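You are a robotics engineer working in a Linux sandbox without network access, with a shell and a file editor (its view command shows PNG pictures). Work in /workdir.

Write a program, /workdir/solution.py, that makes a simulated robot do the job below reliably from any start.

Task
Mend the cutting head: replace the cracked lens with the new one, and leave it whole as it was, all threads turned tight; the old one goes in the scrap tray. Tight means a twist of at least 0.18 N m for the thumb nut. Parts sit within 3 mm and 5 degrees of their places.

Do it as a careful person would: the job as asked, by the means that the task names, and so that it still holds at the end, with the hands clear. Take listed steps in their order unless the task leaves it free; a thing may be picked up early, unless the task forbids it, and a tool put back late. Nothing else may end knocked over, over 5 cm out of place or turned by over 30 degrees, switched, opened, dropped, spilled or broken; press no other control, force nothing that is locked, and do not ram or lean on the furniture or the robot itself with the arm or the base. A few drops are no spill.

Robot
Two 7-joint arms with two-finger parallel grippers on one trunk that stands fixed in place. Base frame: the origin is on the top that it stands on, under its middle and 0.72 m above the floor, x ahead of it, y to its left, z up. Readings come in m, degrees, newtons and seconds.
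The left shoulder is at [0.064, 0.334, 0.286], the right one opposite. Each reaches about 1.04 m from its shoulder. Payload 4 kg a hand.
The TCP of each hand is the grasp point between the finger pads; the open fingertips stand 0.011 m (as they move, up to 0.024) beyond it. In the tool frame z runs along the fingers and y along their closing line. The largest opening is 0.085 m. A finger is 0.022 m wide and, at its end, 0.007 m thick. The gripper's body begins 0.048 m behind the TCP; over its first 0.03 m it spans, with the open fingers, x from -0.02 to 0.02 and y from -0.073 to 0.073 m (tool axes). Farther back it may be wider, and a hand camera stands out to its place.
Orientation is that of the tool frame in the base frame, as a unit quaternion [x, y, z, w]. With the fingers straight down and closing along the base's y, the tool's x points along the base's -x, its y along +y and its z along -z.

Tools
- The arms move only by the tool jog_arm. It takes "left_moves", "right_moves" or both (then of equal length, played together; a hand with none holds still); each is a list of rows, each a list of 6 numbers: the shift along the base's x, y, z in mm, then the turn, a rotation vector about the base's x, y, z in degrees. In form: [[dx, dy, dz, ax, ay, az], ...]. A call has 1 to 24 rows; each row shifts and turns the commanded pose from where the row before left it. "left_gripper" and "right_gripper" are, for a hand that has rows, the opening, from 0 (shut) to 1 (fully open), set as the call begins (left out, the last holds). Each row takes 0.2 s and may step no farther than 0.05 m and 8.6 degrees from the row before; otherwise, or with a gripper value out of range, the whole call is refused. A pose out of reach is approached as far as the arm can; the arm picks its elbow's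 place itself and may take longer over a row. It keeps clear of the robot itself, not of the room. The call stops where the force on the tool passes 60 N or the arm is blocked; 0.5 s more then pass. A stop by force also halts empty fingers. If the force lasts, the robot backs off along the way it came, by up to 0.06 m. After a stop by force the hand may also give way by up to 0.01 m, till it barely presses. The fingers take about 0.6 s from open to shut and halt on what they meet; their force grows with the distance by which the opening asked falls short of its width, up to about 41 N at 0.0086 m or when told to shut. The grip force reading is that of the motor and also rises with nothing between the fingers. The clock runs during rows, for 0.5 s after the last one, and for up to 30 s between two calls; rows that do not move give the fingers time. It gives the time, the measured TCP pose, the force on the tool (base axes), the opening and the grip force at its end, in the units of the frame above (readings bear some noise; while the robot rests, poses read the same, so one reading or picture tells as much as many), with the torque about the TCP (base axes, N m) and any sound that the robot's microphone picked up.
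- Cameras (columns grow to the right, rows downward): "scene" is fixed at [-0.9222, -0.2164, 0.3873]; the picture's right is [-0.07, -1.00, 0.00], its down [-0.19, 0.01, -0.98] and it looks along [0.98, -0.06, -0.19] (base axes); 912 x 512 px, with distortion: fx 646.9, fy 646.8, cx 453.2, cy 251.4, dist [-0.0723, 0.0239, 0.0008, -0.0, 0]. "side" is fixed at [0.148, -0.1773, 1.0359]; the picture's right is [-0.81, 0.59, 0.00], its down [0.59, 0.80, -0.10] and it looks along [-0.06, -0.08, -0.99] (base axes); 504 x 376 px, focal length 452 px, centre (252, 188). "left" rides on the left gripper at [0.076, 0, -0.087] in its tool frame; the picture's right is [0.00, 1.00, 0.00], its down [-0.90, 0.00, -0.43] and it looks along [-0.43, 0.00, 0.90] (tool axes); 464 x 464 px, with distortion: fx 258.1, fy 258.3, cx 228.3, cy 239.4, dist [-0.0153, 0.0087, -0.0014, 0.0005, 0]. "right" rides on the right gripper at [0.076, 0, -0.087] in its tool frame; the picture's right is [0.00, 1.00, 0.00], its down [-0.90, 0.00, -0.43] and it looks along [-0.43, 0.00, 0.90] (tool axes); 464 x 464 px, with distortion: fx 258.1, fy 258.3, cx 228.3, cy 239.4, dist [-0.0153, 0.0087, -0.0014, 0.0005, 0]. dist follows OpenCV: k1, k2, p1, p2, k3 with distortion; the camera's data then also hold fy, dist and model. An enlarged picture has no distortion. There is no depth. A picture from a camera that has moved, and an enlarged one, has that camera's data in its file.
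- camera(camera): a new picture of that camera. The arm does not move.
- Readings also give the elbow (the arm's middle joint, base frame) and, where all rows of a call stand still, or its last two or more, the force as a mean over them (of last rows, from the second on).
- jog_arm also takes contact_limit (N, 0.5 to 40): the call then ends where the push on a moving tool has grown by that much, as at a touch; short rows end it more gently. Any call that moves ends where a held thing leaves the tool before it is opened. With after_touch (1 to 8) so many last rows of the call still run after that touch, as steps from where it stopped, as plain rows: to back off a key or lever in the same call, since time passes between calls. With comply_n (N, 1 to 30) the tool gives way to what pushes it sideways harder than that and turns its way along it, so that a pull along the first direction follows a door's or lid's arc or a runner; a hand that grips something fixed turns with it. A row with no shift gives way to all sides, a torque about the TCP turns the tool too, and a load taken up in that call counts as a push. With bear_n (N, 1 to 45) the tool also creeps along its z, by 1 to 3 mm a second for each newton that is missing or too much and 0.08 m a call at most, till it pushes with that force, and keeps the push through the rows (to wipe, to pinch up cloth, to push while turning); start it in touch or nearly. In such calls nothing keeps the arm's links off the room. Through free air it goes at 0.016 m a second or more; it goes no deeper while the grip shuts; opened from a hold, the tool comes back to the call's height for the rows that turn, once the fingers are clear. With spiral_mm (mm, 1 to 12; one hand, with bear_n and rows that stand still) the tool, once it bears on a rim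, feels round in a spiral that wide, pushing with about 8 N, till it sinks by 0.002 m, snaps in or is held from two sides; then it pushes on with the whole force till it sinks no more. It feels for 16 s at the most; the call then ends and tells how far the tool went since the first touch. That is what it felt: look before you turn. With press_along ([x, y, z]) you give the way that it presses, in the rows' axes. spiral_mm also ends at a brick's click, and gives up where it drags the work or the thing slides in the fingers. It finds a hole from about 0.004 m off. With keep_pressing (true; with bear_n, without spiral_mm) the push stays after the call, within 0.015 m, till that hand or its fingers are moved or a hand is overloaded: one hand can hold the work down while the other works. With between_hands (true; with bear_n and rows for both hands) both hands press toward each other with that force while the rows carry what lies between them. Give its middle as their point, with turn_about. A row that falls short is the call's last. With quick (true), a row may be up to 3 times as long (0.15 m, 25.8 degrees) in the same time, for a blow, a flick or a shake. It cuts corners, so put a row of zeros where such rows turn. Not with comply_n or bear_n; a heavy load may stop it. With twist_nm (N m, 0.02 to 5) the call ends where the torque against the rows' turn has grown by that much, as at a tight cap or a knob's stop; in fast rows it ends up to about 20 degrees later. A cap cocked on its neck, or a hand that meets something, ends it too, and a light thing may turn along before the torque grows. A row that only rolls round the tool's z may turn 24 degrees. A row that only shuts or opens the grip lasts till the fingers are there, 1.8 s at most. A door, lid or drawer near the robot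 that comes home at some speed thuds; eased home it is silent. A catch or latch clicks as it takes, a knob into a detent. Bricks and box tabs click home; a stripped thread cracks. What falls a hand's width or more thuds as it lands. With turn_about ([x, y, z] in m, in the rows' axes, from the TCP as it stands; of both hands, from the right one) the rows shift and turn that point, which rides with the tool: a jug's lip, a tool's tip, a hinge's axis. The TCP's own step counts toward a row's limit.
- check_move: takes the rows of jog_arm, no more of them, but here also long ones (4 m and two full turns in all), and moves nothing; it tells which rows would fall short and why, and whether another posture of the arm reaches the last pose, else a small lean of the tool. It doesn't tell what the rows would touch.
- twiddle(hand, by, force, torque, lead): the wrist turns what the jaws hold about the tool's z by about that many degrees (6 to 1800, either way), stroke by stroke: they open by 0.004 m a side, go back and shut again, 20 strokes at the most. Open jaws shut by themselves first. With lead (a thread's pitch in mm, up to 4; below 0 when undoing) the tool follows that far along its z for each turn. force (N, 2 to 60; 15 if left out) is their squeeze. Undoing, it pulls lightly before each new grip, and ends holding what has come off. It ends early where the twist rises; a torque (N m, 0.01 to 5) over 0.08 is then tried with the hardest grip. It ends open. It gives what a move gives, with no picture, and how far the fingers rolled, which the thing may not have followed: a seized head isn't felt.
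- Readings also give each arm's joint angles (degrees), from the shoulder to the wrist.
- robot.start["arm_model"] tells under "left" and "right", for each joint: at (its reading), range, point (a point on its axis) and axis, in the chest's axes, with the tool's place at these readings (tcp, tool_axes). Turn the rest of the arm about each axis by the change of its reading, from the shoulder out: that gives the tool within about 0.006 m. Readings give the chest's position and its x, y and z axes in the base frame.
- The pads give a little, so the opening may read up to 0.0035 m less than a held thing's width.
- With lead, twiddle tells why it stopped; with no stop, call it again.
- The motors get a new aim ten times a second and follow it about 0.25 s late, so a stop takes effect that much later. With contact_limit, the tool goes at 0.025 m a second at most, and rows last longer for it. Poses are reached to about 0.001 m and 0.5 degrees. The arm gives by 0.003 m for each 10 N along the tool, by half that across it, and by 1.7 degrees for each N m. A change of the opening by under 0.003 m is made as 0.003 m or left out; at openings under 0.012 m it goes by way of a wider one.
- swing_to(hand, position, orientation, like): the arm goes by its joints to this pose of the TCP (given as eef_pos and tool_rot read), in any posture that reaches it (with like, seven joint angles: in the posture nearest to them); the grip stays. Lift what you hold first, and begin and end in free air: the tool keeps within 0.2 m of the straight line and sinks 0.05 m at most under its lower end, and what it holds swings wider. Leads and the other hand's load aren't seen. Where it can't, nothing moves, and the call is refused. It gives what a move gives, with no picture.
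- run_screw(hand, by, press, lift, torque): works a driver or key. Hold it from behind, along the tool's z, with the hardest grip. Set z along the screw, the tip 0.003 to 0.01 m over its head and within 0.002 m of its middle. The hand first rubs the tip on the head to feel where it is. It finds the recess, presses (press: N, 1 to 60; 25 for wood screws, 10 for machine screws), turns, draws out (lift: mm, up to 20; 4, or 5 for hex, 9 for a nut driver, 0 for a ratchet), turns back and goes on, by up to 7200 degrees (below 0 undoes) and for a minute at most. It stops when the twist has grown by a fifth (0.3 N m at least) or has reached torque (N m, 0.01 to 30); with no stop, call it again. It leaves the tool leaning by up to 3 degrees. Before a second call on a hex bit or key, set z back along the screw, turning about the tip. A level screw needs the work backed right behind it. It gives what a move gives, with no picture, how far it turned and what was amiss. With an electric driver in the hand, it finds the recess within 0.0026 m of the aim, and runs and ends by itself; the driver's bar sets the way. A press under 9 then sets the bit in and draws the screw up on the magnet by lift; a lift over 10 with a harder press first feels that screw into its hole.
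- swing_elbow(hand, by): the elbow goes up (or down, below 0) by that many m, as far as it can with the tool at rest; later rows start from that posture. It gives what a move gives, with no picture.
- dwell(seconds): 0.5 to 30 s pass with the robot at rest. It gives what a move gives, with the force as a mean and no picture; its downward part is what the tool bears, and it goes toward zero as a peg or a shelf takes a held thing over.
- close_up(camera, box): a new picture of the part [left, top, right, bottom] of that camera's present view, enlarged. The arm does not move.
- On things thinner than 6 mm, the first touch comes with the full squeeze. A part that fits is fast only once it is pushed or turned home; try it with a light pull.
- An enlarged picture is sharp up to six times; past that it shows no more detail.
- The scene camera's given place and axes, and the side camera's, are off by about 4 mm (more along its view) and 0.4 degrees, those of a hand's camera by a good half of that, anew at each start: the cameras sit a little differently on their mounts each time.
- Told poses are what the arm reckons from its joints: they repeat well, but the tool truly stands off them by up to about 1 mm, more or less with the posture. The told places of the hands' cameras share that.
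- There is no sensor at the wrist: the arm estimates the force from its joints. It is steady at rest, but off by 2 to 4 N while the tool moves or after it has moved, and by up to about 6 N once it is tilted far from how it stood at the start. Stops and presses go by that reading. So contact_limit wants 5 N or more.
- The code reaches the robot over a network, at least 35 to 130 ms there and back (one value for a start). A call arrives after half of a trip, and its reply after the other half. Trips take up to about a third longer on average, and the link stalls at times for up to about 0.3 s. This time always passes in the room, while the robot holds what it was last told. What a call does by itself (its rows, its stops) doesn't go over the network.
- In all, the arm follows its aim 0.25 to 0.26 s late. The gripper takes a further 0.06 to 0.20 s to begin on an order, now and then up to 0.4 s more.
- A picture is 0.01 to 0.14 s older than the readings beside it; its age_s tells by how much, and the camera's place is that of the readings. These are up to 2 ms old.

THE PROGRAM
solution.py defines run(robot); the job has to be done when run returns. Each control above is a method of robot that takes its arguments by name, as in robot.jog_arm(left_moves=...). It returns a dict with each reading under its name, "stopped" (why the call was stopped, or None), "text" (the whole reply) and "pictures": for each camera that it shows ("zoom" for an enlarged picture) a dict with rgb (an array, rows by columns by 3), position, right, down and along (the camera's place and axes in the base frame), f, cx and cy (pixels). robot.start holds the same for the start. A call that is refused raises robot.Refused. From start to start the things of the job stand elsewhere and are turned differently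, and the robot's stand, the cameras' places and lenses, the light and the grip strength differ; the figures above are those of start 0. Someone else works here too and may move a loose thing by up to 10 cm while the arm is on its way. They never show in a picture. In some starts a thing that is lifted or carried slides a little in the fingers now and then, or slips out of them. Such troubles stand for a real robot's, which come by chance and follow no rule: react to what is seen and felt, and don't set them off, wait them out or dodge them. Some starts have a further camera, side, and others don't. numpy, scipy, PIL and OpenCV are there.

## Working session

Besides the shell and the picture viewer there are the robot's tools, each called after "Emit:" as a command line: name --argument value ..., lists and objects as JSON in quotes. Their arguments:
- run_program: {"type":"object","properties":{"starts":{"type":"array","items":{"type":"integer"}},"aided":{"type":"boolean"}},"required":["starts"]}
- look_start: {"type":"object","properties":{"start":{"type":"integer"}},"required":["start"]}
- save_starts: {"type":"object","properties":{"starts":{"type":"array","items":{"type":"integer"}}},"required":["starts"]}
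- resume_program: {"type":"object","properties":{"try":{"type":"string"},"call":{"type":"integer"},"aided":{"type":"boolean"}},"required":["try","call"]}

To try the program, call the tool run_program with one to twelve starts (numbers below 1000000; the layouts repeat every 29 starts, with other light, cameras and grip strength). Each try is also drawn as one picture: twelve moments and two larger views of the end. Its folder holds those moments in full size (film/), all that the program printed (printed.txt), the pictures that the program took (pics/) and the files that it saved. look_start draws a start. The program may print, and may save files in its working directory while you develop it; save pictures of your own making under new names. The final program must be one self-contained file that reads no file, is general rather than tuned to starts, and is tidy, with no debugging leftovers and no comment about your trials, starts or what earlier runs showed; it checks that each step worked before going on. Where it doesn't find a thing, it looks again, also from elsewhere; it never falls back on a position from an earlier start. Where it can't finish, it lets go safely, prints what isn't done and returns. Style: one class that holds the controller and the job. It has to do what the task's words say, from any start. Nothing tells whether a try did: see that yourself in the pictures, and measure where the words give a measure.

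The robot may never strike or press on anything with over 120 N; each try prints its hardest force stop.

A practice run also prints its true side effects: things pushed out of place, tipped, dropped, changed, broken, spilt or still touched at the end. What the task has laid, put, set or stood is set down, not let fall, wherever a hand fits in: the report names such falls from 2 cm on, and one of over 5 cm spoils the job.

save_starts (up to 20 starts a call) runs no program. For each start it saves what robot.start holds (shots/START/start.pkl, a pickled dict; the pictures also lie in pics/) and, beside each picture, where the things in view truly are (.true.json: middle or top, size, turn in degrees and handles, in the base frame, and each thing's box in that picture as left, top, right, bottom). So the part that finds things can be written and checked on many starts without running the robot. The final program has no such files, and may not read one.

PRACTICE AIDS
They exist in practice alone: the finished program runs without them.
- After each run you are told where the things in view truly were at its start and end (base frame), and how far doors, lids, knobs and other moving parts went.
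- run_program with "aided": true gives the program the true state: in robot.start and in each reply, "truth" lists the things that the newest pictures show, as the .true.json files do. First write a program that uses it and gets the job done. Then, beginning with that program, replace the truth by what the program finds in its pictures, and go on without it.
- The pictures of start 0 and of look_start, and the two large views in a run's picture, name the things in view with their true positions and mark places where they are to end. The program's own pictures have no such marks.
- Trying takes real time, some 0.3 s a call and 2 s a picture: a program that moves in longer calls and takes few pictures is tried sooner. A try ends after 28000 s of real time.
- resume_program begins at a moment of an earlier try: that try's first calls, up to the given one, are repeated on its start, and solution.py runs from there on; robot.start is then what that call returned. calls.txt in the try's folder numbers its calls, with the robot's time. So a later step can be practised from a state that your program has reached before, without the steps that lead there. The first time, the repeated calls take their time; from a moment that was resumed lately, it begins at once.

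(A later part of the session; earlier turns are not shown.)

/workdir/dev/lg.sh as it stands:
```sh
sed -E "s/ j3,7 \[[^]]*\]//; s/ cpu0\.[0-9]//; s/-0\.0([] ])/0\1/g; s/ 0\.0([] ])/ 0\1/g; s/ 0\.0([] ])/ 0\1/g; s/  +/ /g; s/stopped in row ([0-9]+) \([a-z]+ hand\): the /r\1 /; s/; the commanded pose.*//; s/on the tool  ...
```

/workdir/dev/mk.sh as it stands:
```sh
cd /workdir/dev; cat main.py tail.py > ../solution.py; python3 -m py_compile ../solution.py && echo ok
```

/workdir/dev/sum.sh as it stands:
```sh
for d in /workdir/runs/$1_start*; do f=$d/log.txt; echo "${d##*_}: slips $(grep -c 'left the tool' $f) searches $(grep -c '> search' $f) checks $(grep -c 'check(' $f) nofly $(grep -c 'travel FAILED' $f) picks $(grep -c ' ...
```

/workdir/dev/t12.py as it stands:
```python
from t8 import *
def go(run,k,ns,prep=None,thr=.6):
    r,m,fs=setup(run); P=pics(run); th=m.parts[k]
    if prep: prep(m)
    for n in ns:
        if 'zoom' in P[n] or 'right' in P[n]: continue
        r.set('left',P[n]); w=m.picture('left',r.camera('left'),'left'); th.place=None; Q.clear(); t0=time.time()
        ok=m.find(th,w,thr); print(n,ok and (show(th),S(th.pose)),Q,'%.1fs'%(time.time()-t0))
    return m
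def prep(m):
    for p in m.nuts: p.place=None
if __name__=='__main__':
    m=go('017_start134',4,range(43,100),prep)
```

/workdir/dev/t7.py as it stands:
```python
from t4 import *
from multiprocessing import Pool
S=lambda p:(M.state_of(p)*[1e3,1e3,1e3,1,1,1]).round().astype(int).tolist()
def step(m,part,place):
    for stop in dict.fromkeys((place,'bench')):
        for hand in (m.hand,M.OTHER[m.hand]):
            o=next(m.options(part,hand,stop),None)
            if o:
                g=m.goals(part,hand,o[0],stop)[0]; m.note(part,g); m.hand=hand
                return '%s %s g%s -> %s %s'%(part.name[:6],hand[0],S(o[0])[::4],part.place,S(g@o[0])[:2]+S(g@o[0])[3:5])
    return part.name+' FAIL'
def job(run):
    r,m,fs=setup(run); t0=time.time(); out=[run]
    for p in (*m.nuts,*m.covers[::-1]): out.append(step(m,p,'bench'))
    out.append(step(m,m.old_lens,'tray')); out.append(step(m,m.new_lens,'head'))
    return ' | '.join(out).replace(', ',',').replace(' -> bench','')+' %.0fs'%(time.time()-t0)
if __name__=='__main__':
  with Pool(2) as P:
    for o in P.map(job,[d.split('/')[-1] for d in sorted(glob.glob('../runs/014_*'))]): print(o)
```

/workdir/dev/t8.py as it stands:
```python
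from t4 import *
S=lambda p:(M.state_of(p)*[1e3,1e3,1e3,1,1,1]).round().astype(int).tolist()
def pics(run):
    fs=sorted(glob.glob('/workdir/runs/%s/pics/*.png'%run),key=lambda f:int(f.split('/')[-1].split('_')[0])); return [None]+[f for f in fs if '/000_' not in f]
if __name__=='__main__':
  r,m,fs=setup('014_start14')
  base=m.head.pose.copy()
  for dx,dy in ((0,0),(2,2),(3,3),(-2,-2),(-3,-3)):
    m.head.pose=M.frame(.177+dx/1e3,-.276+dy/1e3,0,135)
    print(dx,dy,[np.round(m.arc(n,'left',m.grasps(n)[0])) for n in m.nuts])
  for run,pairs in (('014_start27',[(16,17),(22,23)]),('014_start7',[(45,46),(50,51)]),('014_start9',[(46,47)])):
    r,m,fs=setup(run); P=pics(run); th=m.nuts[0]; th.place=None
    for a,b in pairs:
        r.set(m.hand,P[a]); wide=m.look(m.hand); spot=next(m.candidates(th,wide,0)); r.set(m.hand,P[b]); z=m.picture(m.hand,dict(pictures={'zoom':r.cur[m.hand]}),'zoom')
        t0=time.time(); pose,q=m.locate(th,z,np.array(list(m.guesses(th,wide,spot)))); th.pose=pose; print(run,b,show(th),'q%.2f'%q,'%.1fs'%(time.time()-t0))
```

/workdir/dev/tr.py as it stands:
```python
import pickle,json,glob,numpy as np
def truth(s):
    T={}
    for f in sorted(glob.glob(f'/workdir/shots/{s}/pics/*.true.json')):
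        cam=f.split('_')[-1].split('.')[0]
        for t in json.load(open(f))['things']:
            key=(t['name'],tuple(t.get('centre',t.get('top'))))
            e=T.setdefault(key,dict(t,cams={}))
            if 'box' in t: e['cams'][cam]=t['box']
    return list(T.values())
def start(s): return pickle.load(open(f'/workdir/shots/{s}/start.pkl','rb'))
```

View /tmp/m.png

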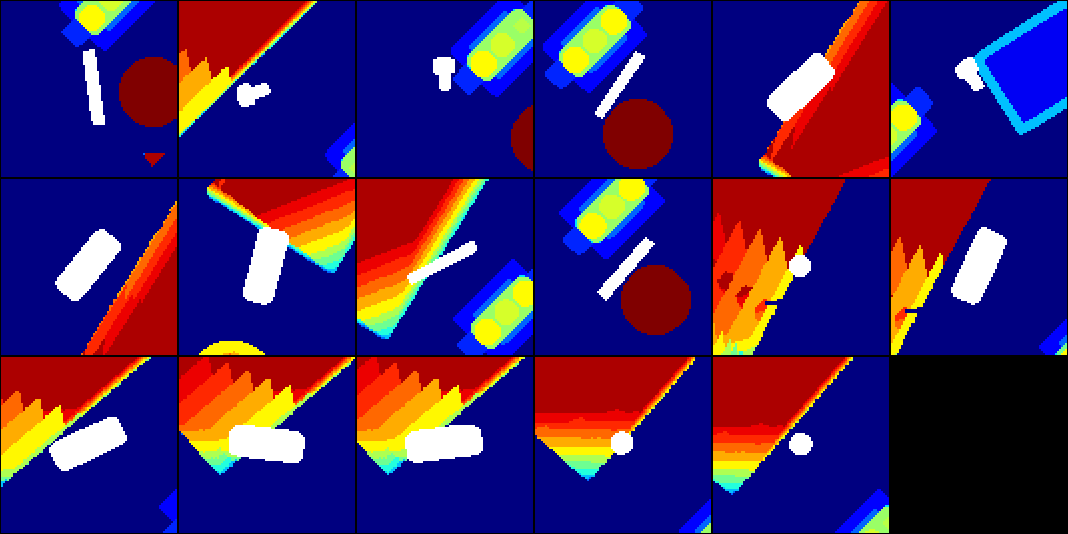

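```bash
cd /workdir; ls runs/020_start134/film | head -20; python3 -c "
import cv2,glob
f=sorted(glob.glob('runs/020_start134/film/*'))[0]; a=cv2.imread(f); print(a.shape); cv2.imwrite('/tmp/m.png',cv2.resize(a,None,fx=800/a.shape[1],fy=800/a.shape[1]))"; cd dev; python3 -c "
from tr import truth
print([t for t in truth(18) if t['name']=='leaflet'])"
```

```text
00_579s.png
01_611s.png
02_643s.png
03_714s.png
04_753s.png
05_793s.png
06_836s.png
07_882s.png
08_929s.png
09_1032s.png
10_1087s.png
11_1139s.png
(400, 640, 3)
[{'name': 'leaflet', 'centre': [0.359, -0.055, 0.133], 'size': [0.42, 0.193, 0.265], 'yaw': -56.0, 'tilt': 0, 'foot_top_z': [0.0, 0.265], 'box': [59, -4, 457, 273], 'cams': {'left': [59, -4, 457, 273], 'right': [355, 104, 469, 291], 'scene': [457, 123, 650, 315], 'side': [56, 242, 292, 376]}}]
```

View /tmp/m.png

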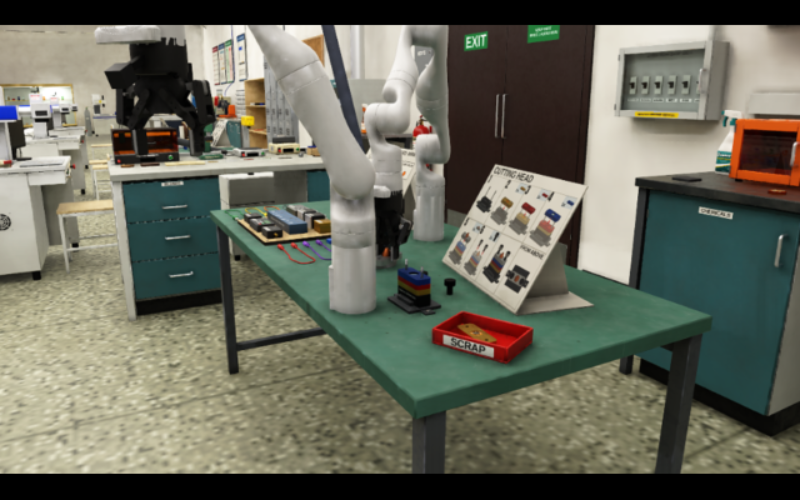

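```bash
cd /workdir/dev; python3 t12.py | cut -c1-120 | head -7; python3 t7.py | grep -c FAIL; sh mk.sh; cp main.py main_022.py
```

```text
43 False ['0.00', '0.00', '0.00', '-0.00', '0.00', '0.00', '0.00', '0.00', '0.00', '0.00', '0.00', '-0.00', '0.00', '-0.
49 False ['0.00', '0.58', '0.00', '0.00', '0.00', '0.00', '0.00', '0.00', '0.00', '-0.00', '0.00', '-0.00', '0.00', '-0.
55 False ['0.00', '0.60', '0.00', '0.00', '0.00', '0.00', '0.00', '0.00', '0.00', '0.00', '0.00', '-0.00', '0.00', '-0.0
61 ('astray mid [ 214.9 -149.3   18.7] axis [-0.76  0.26 -0.59]', [220, -151, 23, -108, 0, 126]) ['0.00', '0.82'] 1.6s
67 False ['0.00', '0.00', '0.00', '0.00', '0.00', '0.00', '0.00', '0.00', '0.00', '0.00', '0.00', '-0.00'] 13.2s
73 False ['0.00', '0.52', '0.00', '0.00', '0.00', '0.00', '0.00', '-0.00', '0.00', '0.00', '0.00', '-0.00', '0.00', '0.0
79 ('astray mid [ 215.1 -149.6   18.7] axis [-0.76  0.25 -0.59]', [220, -151, 23, -108, 0, 126]) ['0.00', '0.62'] 3.1s
0
ok
```

Emit:
run_program --starts '[137,138,139,140,141,142,143,144,145,147,149,150]' --aided true

```text
start 137: the program ran to its end; ended at 978 s after 787 calls; force stops 0; side effects: none; picture: runs/022_start137/film.png
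truly, at the start (base frame, m): new lens middle [0.127, -0.109, 0.006], turned 36.0 degrees; spacer plate middle [0.177, -0.276, 0.053], turned -45.0 degrees; window cell middle [0.177, -0.276, 0.064], turned -45.0 degrees; nozzle block middle [0.177, -0.276, 0.086], turned -45.0 degrees; thumb nut middle [0.153, -0.252, 0.101], turned -45.0 degrees; thumb nut middle [0.201, -0.3, 0.101], turned -45.0 degrees; cracked lens middle [0.177, -0.276, 0.042], turned -45.0 degrees; scrap top [0.288, -0.456, 0.004], turned -28.0 degrees; scrap tray middle [0.288, -0.456, 0.015], turned -28.0 degrees; leaflet middle [0.335, 0.039, 0.133], turned -61.0 degrees
truly, at the end (base frame, m): new lens middle [0.177, -0.276, 0.042], turned 135.0 degrees; spacer plate middle [0.177, -0.276, 0.053], turned -45.0 degrees; window cell middle [0.177, -0.276, 0.064], turned -46.0 degrees; nozzle block middle [0.177, -0.276, 0.086], turned -46.0 degrees; thumb nut middle [0.153, -0.252, 0.101], turned -92.0 degrees; thumb nut middle [0.201, -0.3, 0.101], turned -142.0 degrees; cracked lens middle [0.279, -0.451, 0.01], turned 122.0 degrees; scrap top [0.288, -0.456, 0.004], turned -28.0 degrees; leaflet middle [0.335, 0.039, 0.133], turned -61.0 degrees
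The cutting head is mended.

start 138: the program ran to its end; ended at 922 s after 748 calls; force stops 0; side effects: none; picture: runs/022_start138/film.png
truly, at the start (base frame, m): new lens middle [0.061, -0.179, 0.006], turned 99.0 degrees; spacer plate middle [0.177, -0.276, 0.053], turned -45.0 degrees; window cell middle [0.177, -0.276, 0.064], turned -45.0 degrees; nozzle block middle [0.177, -0.276, 0.086], turned -45.0 degrees; thumb nut middle [0.153, -0.252, 0.101], turned -45.0 degrees; thumb nut middle [0.201, -0.3, 0.101], turned -45.0 degrees; cracked lens middle [0.177, -0.276, 0.042], turned -45.0 degrees; scrap top [0.291, -0.432, 0.004], turned -31.0 degrees; leaflet middle [0.47, -0.122, 0.133], turned -60.0 degrees; scrap tray middle [0.291, -0.432, 0.015], turned -31.0 degrees
truly, at the end (base frame, m): new lens middle [0.177, -0.276, 0.042], turned 135.0 degrees; spacer plate middle [0.177, -0.276, 0.053], turned -45.0 degrees; window cell middle [0.177, -0.276, 0.064], turned -45.0 degrees; nozzle block middle [0.177, -0.276, 0.086], turned -45.0 degrees; thumb nut middle [0.153, -0.252, 0.101], turned -94.0 degrees; thumb nut middle [0.201, -0.3, 0.101], turned -136.0 degrees; cracked lens middle [0.281, -0.423, 0.01], turned -61.0 degrees; scrap top [0.291, -0.432, 0.004], turned -31.0 degrees
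The cutting head is mended.

start 139: the program ran to its end; ended at 1036 s after 810 calls; force stops 0; side effects: none; picture: runs/022_start139/film.png
truly, at the start (base frame, m): new lens middle [0.028, -0.138, 0.006], turned 119.0 degrees; spacer plate middle [0.177, -0.276, 0.053], turned -45.0 degrees; window cell middle [0.177, -0.276, 0.064], turned -45.0 degrees; nozzle block middle [0.177, -0.276, 0.086], turned -45.0 degrees; thumb nut middle [0.153, -0.252, 0.101], turned -45.0 degrees; thumb nut middle [0.201, -0.3, 0.101], turned -45.0 degrees; cracked lens middle [0.177, -0.276, 0.042], turned -45.0 degrees; scrap top [0.251, -0.462, 0.004], turned -21.0 degrees; leaflet middle [0.412, -0.114, 0.133], turned -66.0 degrees; scrap tray middle [0.251, -0.462, 0.015], turned -21.0 degrees
truly, at the end (base frame, m): new lens middle [0.177, -0.276, 0.042], turned 135.0 degrees; spacer plate middle [0.177, -0.276, 0.053], turned -45.0 degrees; window cell middle [0.177, -0.276, 0.064], turned -45.0 degrees; nozzle block middle [0.177, -0.276, 0.086], turned -45.0 degrees; thumb nut middle [0.153, -0.252, 0.101], turned -94.0 degrees; thumb nut middle [0.201, -0.3, 0.101], turned 19.0 degrees; cracked lens middle [0.24, -0.457, 0.01], turned 129.0 degrees; scrap top [0.251, -0.462, 0.004], turned -21.0 degrees
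The cutting head is mended.

start 140: the program ran to its end; ended at 456 s after 316 calls; force stops 0; side effects: none; picture: runs/022_start140/film.png
truly, at the start (base frame, m): new lens middle [0.03, -0.104, 0.006], turned 134.0 degrees; spacer plate middle [0.177, -0.276, 0.053], turned -45.0 degrees; window cell middle [0.177, -0.276, 0.064], turned -45.0 degrees; nozzle block middle [0.177, -0.276, 0.086], turned -45.0 degrees; thumb nut middle [0.153, -0.252, 0.101], turned -45.0 degrees; thumb nut middle [0.201, -0.3, 0.101], turned -45.0 degrees; cracked lens middle [0.177, -0.276, 0.042], turned -45.0 degrees; scrap top [0.252, -0.472, 0.004], turned -67.0 degrees; leaflet middle [0.388, -0.096, 0.133], turned -49.0 degrees; scrap tray middle [0.252, -0.472, 0.015], turned -67.0 degrees
truly, at the end (base frame, m): new lens middle [0.03, -0.104, 0.006], turned 134.0 degrees; spacer plate middle [0.177, -0.276, 0.053], turned -45.0 degrees; window cell middle [0.177, -0.276, 0.064], turned -45.0 degrees; nozzle block middle [0.177, -0.276, 0.087], turned -45.0 degrees; thumb nut middle [0.239, -0.2, 0.018], turned -139.0 degrees; thumb nut middle [0.224, -0.186, 0.018], turned -101.0 degrees; cracked lens middle [0.177, -0.276, 0.042], turned -45.0 degrees; scrap top [0.252, -0.472, 0.004], turned -67.0 degrees
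Not done: the new lens is not on the head; the first thumb nut is not on the head; the second thumb nut is not on the head; the first thumb nut is not tightened; the second thumb nut is not tightened; the cracked lens is not in the scrap tray.

start 141: the program ran to its end; ended at 974 s after 759 calls; force stops 0; side effects: none; picture: runs/022_start141/film.png
truly, at the start (base frame, m): new lens middle [0.236, -0.164, 0.006], turned -167.0 degrees; spacer plate middle [0.177, -0.276, 0.053], turned -45.0 degrees; window cell middle [0.177, -0.276, 0.064], turned -45.0 degrees; nozzle block middle [0.177, -0.276, 0.086], turned -45.0 degrees; thumb nut middle [0.153, -0.252, 0.101], turned -45.0 degrees; thumb nut middle [0.201, -0.3, 0.101], turned -45.0 degrees; cracked lens middle [0.177, -0.276, 0.042], turned -45.0 degrees; scrap top [0.211, -0.453, 0.004], turned -59.0 degrees; leaflet middle [0.429, -0.042, 0.133], turned -31.0 degrees; scrap tray middle [0.211, -0.453, 0.015], turned -59.0 degrees
truly, at the end (base frame, m): new lens middle [0.177, -0.276, 0.042], turned 135.0 degrees; spacer plate middle [0.177, -0.276, 0.053], turned -45.0 degrees; window cell middle [0.177, -0.276, 0.064], turned -45.0 degrees; nozzle block middle [0.178, -0.276, 0.086], turned -45.0 degrees; thumb nut middle [0.153, -0.252, 0.101], turned -110.0 degrees; thumb nut middle [0.201, -0.3, 0.101], turned -135.0 degrees; cracked lens middle [0.207, -0.439, 0.01], turned -89.0 degrees; scrap top [0.211, -0.453, 0.004], turned -59.0 degrees; leaflet middle [0.429, -0.042, 0.133], turned -31.0 degrees
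The cutting head is mended.

start 142: the program ran to its end; ended at 952 s after 763 calls; force stops 0; side effects: none; picture: runs/022_start142/film.png
truly, at the start (base frame, m): new lens middle [0.15, -0.128, 0.006], turned -54.0 degrees; spacer plate middle [0.177, -0.276, 0.053], turned -45.0 degrees; window cell middle [0.177, -0.276, 0.064], turned -45.0 degrees; nozzle block middle [0.177, -0.276, 0.086], turned -45.0 degrees; thumb nut middle [0.153, -0.252, 0.101], turned -45.0 degrees; thumb nut middle [0.201, -0.3, 0.101], turned -45.0 degrees; cracked lens middle [0.177, -0.276, 0.042], turned -45.0 degrees; scrap top [0.212, -0.446, 0.004], turned -54.0 degrees; leaflet middle [0.3, 0.003, 0.133], turned -38.0 degrees; scrap tray middle [0.212, -0.446, 0.015], turned -54.0 degrees
truly, at the end (base frame, m): new lens middle [0.177, -0.276, 0.042], turned -45.0 degrees; spacer plate middle [0.177, -0.276, 0.053], turned -45.0 degrees; window cell middle [0.177, -0.276, 0.064], turned -45.0 degrees; nozzle block middle [0.177, -0.275, 0.086], turned -45.0 degrees; thumb nut middle [0.153, -0.252, 0.101], turned -90.0 degrees; thumb nut middle [0.201, -0.3, 0.101], turned -136.0 degrees; cracked lens middle [0.205, -0.437, 0.01], turned -83.0 degrees; scrap top [0.212, -0.446, 0.004], turned -54.0 degrees; leaflet middle [0.3, 0.003, 0.133], turned -38.0 degrees
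The cutting head is mended.

start 143: the program ran to its end; ended at 1014 s after 801 calls; force stops 0; side effects: none; picture: runs/022_start143/film.png
truly, at the start (base frame, m): new lens middle [0.052, -0.16, 0.006], turned 37.0 degrees; spacer plate middle [0.177, -0.276, 0.053], turned -45.0 degrees; window cell middle [0.177, -0.276, 0.064], turned -45.0 degrees; nozzle block middle [0.177, -0.276, 0.086], turned -45.0 degrees; thumb nut middle [0.153, -0.252, 0.101], turned -45.0 degrees; thumb nut middle [0.201, -0.3, 0.101], turned -45.0 degrees; cracked lens middle [0.177, -0.276, 0.042], turned -45.0 degrees; scrap top [0.271, -0.498, 0.004], turned -54.0 degrees; leaflet middle [0.491, -0.108, 0.133], turned -28.0 degrees; scrap tray middle [0.271, -0.498, 0.015], turned -54.0 degrees
truly, at the end (base frame, m): new lens middle [0.176, -0.276, 0.042], turned 135.0 degrees; spacer plate middle [0.177, -0.276, 0.053], turned -45.0 degrees; window cell middle [0.177, -0.276, 0.064], turned -45.0 degrees; nozzle block middle [0.177, -0.275, 0.086], turned -45.0 degrees; thumb nut middle [0.153, -0.252, 0.101], turned -87.0 degrees; thumb nut middle [0.201, -0.3, 0.101], turned -114.0 degrees; cracked lens middle [0.271, -0.5, 0.01], turned 93.0 degrees; scrap top [0.271, -0.498, 0.004], turned -54.0 degrees
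The cutting head is mended.

start 144: the program ran to its end; ended at 1413 s after 1015 calls; force stops 0; side effects: none; picture: runs/022_start144/film.png
truly, at the start (base frame, m): new lens middle [0.339, 0.228, 0.006], turned 4.0 degrees; spacer plate middle [0.22, 0.37, 0.053], turned 90.0 degrees; window cell middle [0.22, 0.37, 0.064], turned 90.0 degrees; nozzle block middle [0.22, 0.37, 0.086], turned 90.0 degrees; thumb nut middle [0.22, 0.336, 0.101], turned 90.0 degrees; thumb nut middle [0.22, 0.404, 0.101], turned 90.0 degrees; cracked lens middle [0.22, 0.37, 0.042], turned 90.0 degrees; scrap top [0.106, 0.533, 0.004], turned 62.0 degrees; red lead middle [0.32, -0.118, 0.003]; purple lead middle [0.24, -0.118, 0.003]; red plug middle [0.341, -0.226, 0.006], turned 180.0 degrees; red plug middle [0.299, -0.226, 0.006], turned 180.0 degrees; blue lead middle [0.16, -0.118, 0.003]; purple plug middle [0.261, -0.229, 0.006], turned 180.0 degrees; purple plug middle [0.219, -0.229, 0.006], turned 180.0 degrees; blue plug middle [0.181, -0.228, 0.007], turned 180.0 degrees
truly, at the end (base frame, m): new lens middle [0.22, 0.371, 0.042], turned 90.0 degrees; spacer plate middle [0.22, 0.371, 0.053], turned 90.0 degrees; window cell middle [0.22, 0.371, 0.064], turned 90.0 degrees; nozzle block middle [0.22, 0.37, 0.086], turned 90.0 degrees; thumb nut middle [0.22, 0.336, 0.101], turned 37.0 degrees; thumb nut middle [0.22, 0.404, 0.101], turned 65.0 degrees; cracked lens middle [0.105, 0.533, 0.01], turned 32.0 degrees; scrap top [0.106, 0.533, 0.004], turned 62.0 degrees
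The cutting head is mended.

start 145: the program ran to its end; ended at 921 s after 752 calls; force stops 0; side effects: none; picture: runs/022_start145/film.png
truly, at the start (base frame, m): new lens middle [0.023, -0.177, 0.006], turned 125.0 degrees; spacer plate middle [0.177, -0.276, 0.053], turned -45.0 degrees; window cell middle [0.177, -0.276, 0.064], turned -45.0 degrees; nozzle block middle [0.177, -0.276, 0.086], turned -45.0 degrees; thumb nut middle [0.153, -0.252, 0.101], turned -45.0 degrees; thumb nut middle [0.201, -0.3, 0.101], turned -45.0 degrees; cracked lens middle [0.177, -0.276, 0.042], turned -45.0 degrees; scrap top [0.308, -0.414, 0.004], turned -81.0 degrees; scrap tray middle [0.308, -0.414, 0.015], turned -81.0 degrees; leaflet middle [0.275, 0.002, 0.133], turned -38.0 degrees
truly, at the end (base frame, m): new lens middle [0.177, -0.276, 0.042], turned 135.0 degrees; spacer plate middle [0.177, -0.276, 0.053], turned -45.0 degrees; window cell middle [0.177, -0.276, 0.064], turned -45.0 degrees; nozzle block middle [0.177, -0.276, 0.086], turned -45.0 degrees; thumb nut middle [0.153, -0.252, 0.101], turned -90.0 degrees; thumb nut middle [0.201, -0.3, 0.101], turned -158.0 degrees; cracked lens middle [0.305, -0.412, 0.01], turned -81.0 degrees; scrap top [0.308, -0.414, 0.004], turned -81.0 degrees; leaflet middle [0.275, 0.002, 0.133], turned -38.0 degrees
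The cutting head is mended.

start 147: the program ran to its end; ended at 1016 s after 768 calls; force stops 0; side effects: none; picture: runs/022_start147/film.png
truly, at the start (base frame, m): new lens middle [0.092, -0.187, 0.006], turned -124.0 degrees; spacer plate middle [0.177, -0.276, 0.053], turned -45.0 degrees; window cell middle [0.177, -0.276, 0.064], turned -45.0 degrees; nozzle block middle [0.177, -0.276, 0.086], turned -45.0 degrees; thumb nut middle [0.153, -0.252, 0.101], turned -45.0 degrees; thumb nut middle [0.201, -0.3, 0.101], turned -45.0 degrees; cracked lens middle [0.177, -0.276, 0.042], turned -45.0 degrees; scrap top [0.31, -0.364, 0.004], turned -78.0 degrees; leaflet middle [0.348, -0.026, 0.133], turned -28.0 degrees; scrap tray middle [0.31, -0.364, 0.015], turned -78.0 degrees
truly, at the end (base frame, m): new lens middle [0.177, -0.276, 0.042], turned -45.0 degrees; spacer plate middle [0.177, -0.276, 0.053], turned -45.0 degrees; window cell middle [0.177, -0.276, 0.064], turned -45.0 degrees; nozzle block middle [0.177, -0.276, 0.086], turned -45.0 degrees; thumb nut middle [0.153, -0.252, 0.101], turned -92.0 degrees; thumb nut middle [0.201, -0.3, 0.101], turned -117.0 degrees; cracked lens middle [0.31, -0.363, 0.01], turned -78.0 degrees; scrap top [0.31, -0.364, 0.004], turned -78.0 degrees; leaflet middle [0.348, -0.026, 0.133], turned -28.0 degrees
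The cutting head is mended.

start 149: the program ran to its end; ended at 803 s after 556 calls; force stops 0; side effects: none; picture: runs/022_start149/film.png
truly, at the start (base frame, m): new lens middle [0.204, -0.013, 0.006], turned 124.0 degrees; spacer plate middle [0.22, 0.27, 0.053], turned 90.0 degrees; window cell middle [0.22, 0.27, 0.064], turned 90.0 degrees; nozzle block middle [0.22, 0.27, 0.086], turned 90.0 degrees; thumb nut middle [0.22, 0.236, 0.101], turned 90.0 degrees; thumb nut middle [0.22, 0.304, 0.101], turned 90.0 degrees; cracked lens middle [0.22, 0.27, 0.042], turned 90.0 degrees; scrap top [0.206, 0.442, 0.004], turned 123.0 degrees; scrap tray middle [0.206, 0.442, 0.015], turned 123.0 degrees; red lead middle [0.32, -0.218, 0.003]; purple lead middle [0.24, -0.218, 0.003]
truly, at the end (base frame, m): new lens middle [0.22, 0.271, 0.042], turned 90.0 degrees; spacer plate middle [0.22, 0.27, 0.053], turned 90.0 degrees; window cell middle [0.22, 0.271, 0.064], turned 90.0 degrees; nozzle block middle [0.221, 0.27, 0.086], turned 90.0 degrees; thumb nut middle [0.22, 0.236, 0.101], turned 110.0 degrees; thumb nut middle [0.22, 0.304, 0.101], turned 119.0 degrees; cracked lens middle [0.207, 0.438, 0.01], turned 93.0 degrees; scrap top [0.206, 0.442, 0.004], turned 123.0 degrees; red lead middle [0.32, -0.218, 0.003]; red plug middle [0.341, -0.326, 0.006], turned 180.0 degrees; red plug middle [0.299, -0.326, 0.006], turned 180.0 degrees; purple lead middle [0.24, -0.218, 0.003]; purple plug middle [0.261, -0.329, 0.006], turned 180.0 degrees; purple plug middle [0.219, -0.329, 0.006], turned 180.0 degrees; blue plug middle [0.181, -0.328, 0.007], turned 180.0 degrees; blue lead middle [0.16, -0.218, 0.003]
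The cutting head is mended.

start 150: the program ran to its end; ended at 841 s after 575 calls; force stops 0; side effects: none; picture: runs/022_start150/film.png
truly, at the start (base frame, m): new lens middle [0.297, 0.155, 0.006], turned 37.0 degrees; spacer plate middle [0.22, 0.22, 0.053], turned 90.0 degrees; window cell middle [0.22, 0.22, 0.064], turned 90.0 degrees; nozzle block middle [0.22, 0.22, 0.086], turned 90.0 degrees; thumb nut middle [0.22, 0.186, 0.101], turned 90.0 degrees; thumb nut middle [0.22, 0.254, 0.101], turned 90.0 degrees; cracked lens middle [0.22, 0.22, 0.042], turned 90.0 degrees; scrap top [0.264, 0.433, 0.004], turned 107.0 degrees; scrap tray middle [0.264, 0.433, 0.015], turned 107.0 degrees
truly, at the end (base frame, m): new lens middle [0.219, 0.22, 0.042], turned 90.0 degrees; spacer plate middle [0.22, 0.221, 0.053], turned 90.0 degrees; window cell middle [0.22, 0.22, 0.064], turned 90.0 degrees; nozzle block middle [0.22, 0.22, 0.086], turned 90.0 degrees; thumb nut middle [0.22, 0.186, 0.101], turned 111.0 degrees; thumb nut middle [0.22, 0.254, 0.101], turned 121.0 degrees; cracked lens middle [0.267, 0.421, 0.01], turned 77.0 degrees; scrap top [0.264, 0.433, 0.004], turned 107.0 degrees; red lead middle [0.32, -0.268, 0.003]; purple lead middle [0.24, -0.268, 0.003]; red plug middle [0.341, -0.376, 0.006], turned 180.0 degrees; red plug middle [0.299, -0.376, 0.006], turned 180.0 degrees; purple plug middle [0.261, -0.378, 0.006], turned -180.0 degrees; purple plug middle [0.219, -0.378, 0.006], turned -180.0 degrees; blue lead middle [0.16, -0.268, 0.003]; blue plug middle [0.181, -0.378, 0.007], turned 180.0 degrees
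The cutting head is mended.
```

```bash
cd /workdir; sh dev/sum.sh 022
```

```text
start137: slips 1 searches 2 checks 1 nofly 1 picks 13 spiral 0 swings 1 
start138: slips 0 searches 0 checks 0 nofly 0 picks 12 spiral 0 swings 1 
start139: slips 0 searches 1 checks 16 nofly 1 picks 14 spiral 0 swings 1 
start140: slips 1 searches 4 checks 0 nofly 0 picks 2 spiral 0 swings 1 Stopped: neither hand gets at the second thumb nut.
start141: slips 1 searches 1 checks 8 nofly 1 picks 13 spiral 0 swings 1 
start142: slips 0 searches 0 checks 0 nofly 0 picks 12 spiral 0 swings 1 
start143: slips 2 searches 2 checks 1 nofly 1 picks 14 spiral 0 swings 1 
start144: slips 0 searches 1 checks 2 nofly 2 picks 18 spiral 0 swings 7 
start145: slips 0 searches 0 checks 0 nofly 0 picks 12 spiral 0 swings 1 
start147: slips 0 searches 1 checks 0 nofly 0 picks 13 spiral 0 swings 1 
start149: slips 0 searches 1 checks 0 nofly 0 picks 13 spiral 0 swings 1 
start150: slips 0 searches 0 checks 0 nofly 0 picks 12 spiral 0 swings 1 
```

```bash
cd /workdir; sh dev/lg.sh runs/022_start140/log.txt | grep "> \|STOP\|Stopped" | cut -c1-150 | tail -18; echo; sh dev/lg.sh runs/022_start144/log.txt | grep "> approach\|> put\|> pick\|FAILED\|check(\|swing<" | cut -c1-190 | tail -52 | grep -v "pick .* True"
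```

```text
 > locate p26 second thumb nut [223.8 -189.2 36.5 179.6 1.0 171.7] q0.67 TRUE [224 -186] z0 yaw-101 tilt180 cpu1.9
 > search second thumb nut cpu7.1
 > approach second thumb nut -> bench via None grasp [0.0 0 44.8 0 0 0]
 > locate p28 second thumb nut [234.0 -303.0 21.2 128.8 74.5 0] q0.19 TRUE [239 -200] z0 yaw-139 tilt0 cpu2.2
 > locate p29 second thumb nut [162.3 -268.5 27.7 65.7 90.0 0] q0.00 TRUE [224 -186] z0 yaw-101 tilt180 cpu2.7
 > locate p30 second thumb nut [181.6 -283.0 17.7 41.5 90.0 0] q0.16 TRUE [239 -200] z0 yaw-139 tilt0 cpu2.8
 > locate p31 second thumb nut [222.8 -191.1 0 0 0 0] q0.41 TRUE [224 -186] z0 yaw-101 tilt180 cpu2.6
 > locate p32 second thumb nut [175.6 -263.3 134.3 37.5 90.0 0] q0.00 TRUE [239 -200] z0 yaw-139 tilt0 cpu3.5
 > locate p33 second thumb nut [167.8 -268.0 67.8 59.4 90.0 0] q0.20 TRUE [239 -200] z0 yaw-139 tilt0 cpu3.1
 > locate p34 second thumb nut [216.8 -299.1 -8.3 115.9 74.5 0] q0.00 TRUE [239 -200] z0 yaw-139 tilt0 cpu3.2
 > locate p35 second thumb nut [172.4 -268.7 92.5 55.0 90.0 0] q0.24 TRUE [239 -200] z0 yaw-139 tilt0 cpu3.4
 > locate p37 second thumb nut [166.8 -266.0 21.2 80.1 74.5 0] q0.00 TRUE [224 -186] z0 yaw-101 tilt180 cpu3.3
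 > locate p38 second thumb nut [230.3 -267.2 21.2 -135.5 74.5 0] q0.19 TRUE [239 -200] z0 yaw-139 tilt0 cpu3.1
 > locate p39 second thumb nut [218.5 -283.0 21.2 137.5 74.5 0] q0.13 TRUE [239 -200] z0 yaw-139 tilt0 cpu3.1
 > locate p40 second thumb nut [225.9 -186.3 35.4 179.3 -1.8 -180.0] q0.73 TRUE [224 -186] z0 yaw-101 tilt180 cpu3.0
 > search second thumb nut cpu37.2
 > approach second thumb nut -> bench via None grasp [0.0 0 44.8 0 0 0]
Stopped: neither hand gets at the second thumb nut.

 > put nozzle block bench now bench
 > approach window cell -> bench via bench grasp [-1.7 0 27.6 0 -6.0 0]
 > put window cell bench now bench
 > approach spacer plate -> bench via bench grasp [-1.7 0 27.6 0 -6.0 0]
 > put spacer plate bench now bench
 > approach cracked lens -> tray via tray grasp [-8.0 0 29.9 0 -30.0 0]
#358 check(first_short<travel) 13 rows: right hand would fall short: row 13 (row 13: the arm would meet the other arm; short by 0.046 m and 0 degrees; no clear posture reaches the last pose 
 > travel FAILED [114.0 532.7 93.8 88.8 -35.8 7.4]
 > put cracked lens tray now bench
#372 564s r swing<take_turn [38.4 -742.6 367.3 -72.0 1.1 0.5] F [1.1 -0.7 2.2] T0.08 w44.4 
#373 570s l swing<take_turn [340.1 239.5 400.2 -10.1 0.2 0.1] F [-0.7 0.4 -2.4] T-0.05 w85.2 
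 > approach cracked lens -> tray via tray grasp [0.0 0 26.5 0 0 0]
 > put cracked lens tray now tray
#394 607s l swing<take_turn [-285.8 554.7 367.6 126.2 1.1 -0.6] F [-0.2 0.7 -0.9] T-0.01 w44.4 
#395 612s r swing<take_turn [340.4 -239.8 399.9 9.9 0 0] F [0.9 0 2.3] T-0.08 w44.4 
 > approach new lens -> head via head grasp [-1.7 0 27.6 0 -6.0 0]
 > put new lens head now head
 > approach spacer plate -> head via head grasp [-1.7 0 27.6 0 -6.0 0]
 > put spacer plate head now head
 > approach window cell -> head via head grasp [-1.7 0 27.6 0 -6.0 0]
 > put window cell head now head
 > approach nozzle block -> head via head grasp [-1.7 0 27.6 0 -6.0 0]
 > put nozzle block head now head
 > approach first thumb nut -> head via head grasp [-3.3 0 44.5 0 -12.0 0]
 > put first thumb nut head now head
 > approach second thumb nut -> head via head grasp [0.0 0 44.8 0 0 0]
 > pick second thumb nut False
#708 1022s r swing<take_turn [38.7 -742.1 367.3 -72.0 1.0 0.7] F [0.6 -1.4 1.9] T0.12 w44.4 
#709 1028s l swing<take_turn [340.2 239.9 399.8 -10.1 -0.1 0.1] F [-0.1 -0.4 -2.4] T-0.03 w44.4 
 > approach second thumb nut -> head via bench grasp [19.0 0 28.8 0 90.0 0]
 > put second thumb nut bench now astray
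#726 check(first_short<travel) 7 rows: left hand would fall short: row 7 (row 7: the arm would meet the robot's body; short by 0.016 m and 0 degrees; another posture of the arm reaches the l
 > travel FAILED [287.3 170.6 81.1 29.4 -45.0 0]
 > approach second thumb nut -> head via bench grasp [-14.1 0 41.5 0 -48.0 0] cpu1.1
 > put second thumb nut bench now astray
 > approach second thumb nut -> head via head grasp [3.3 0 44.5 0 12.0 0] cpu1.2
 > pick second thumb nut False
 > approach second thumb nut -> head via head grasp [3.3 0 44.5 0 12.0 0]
 > put second thumb nut head now head
```

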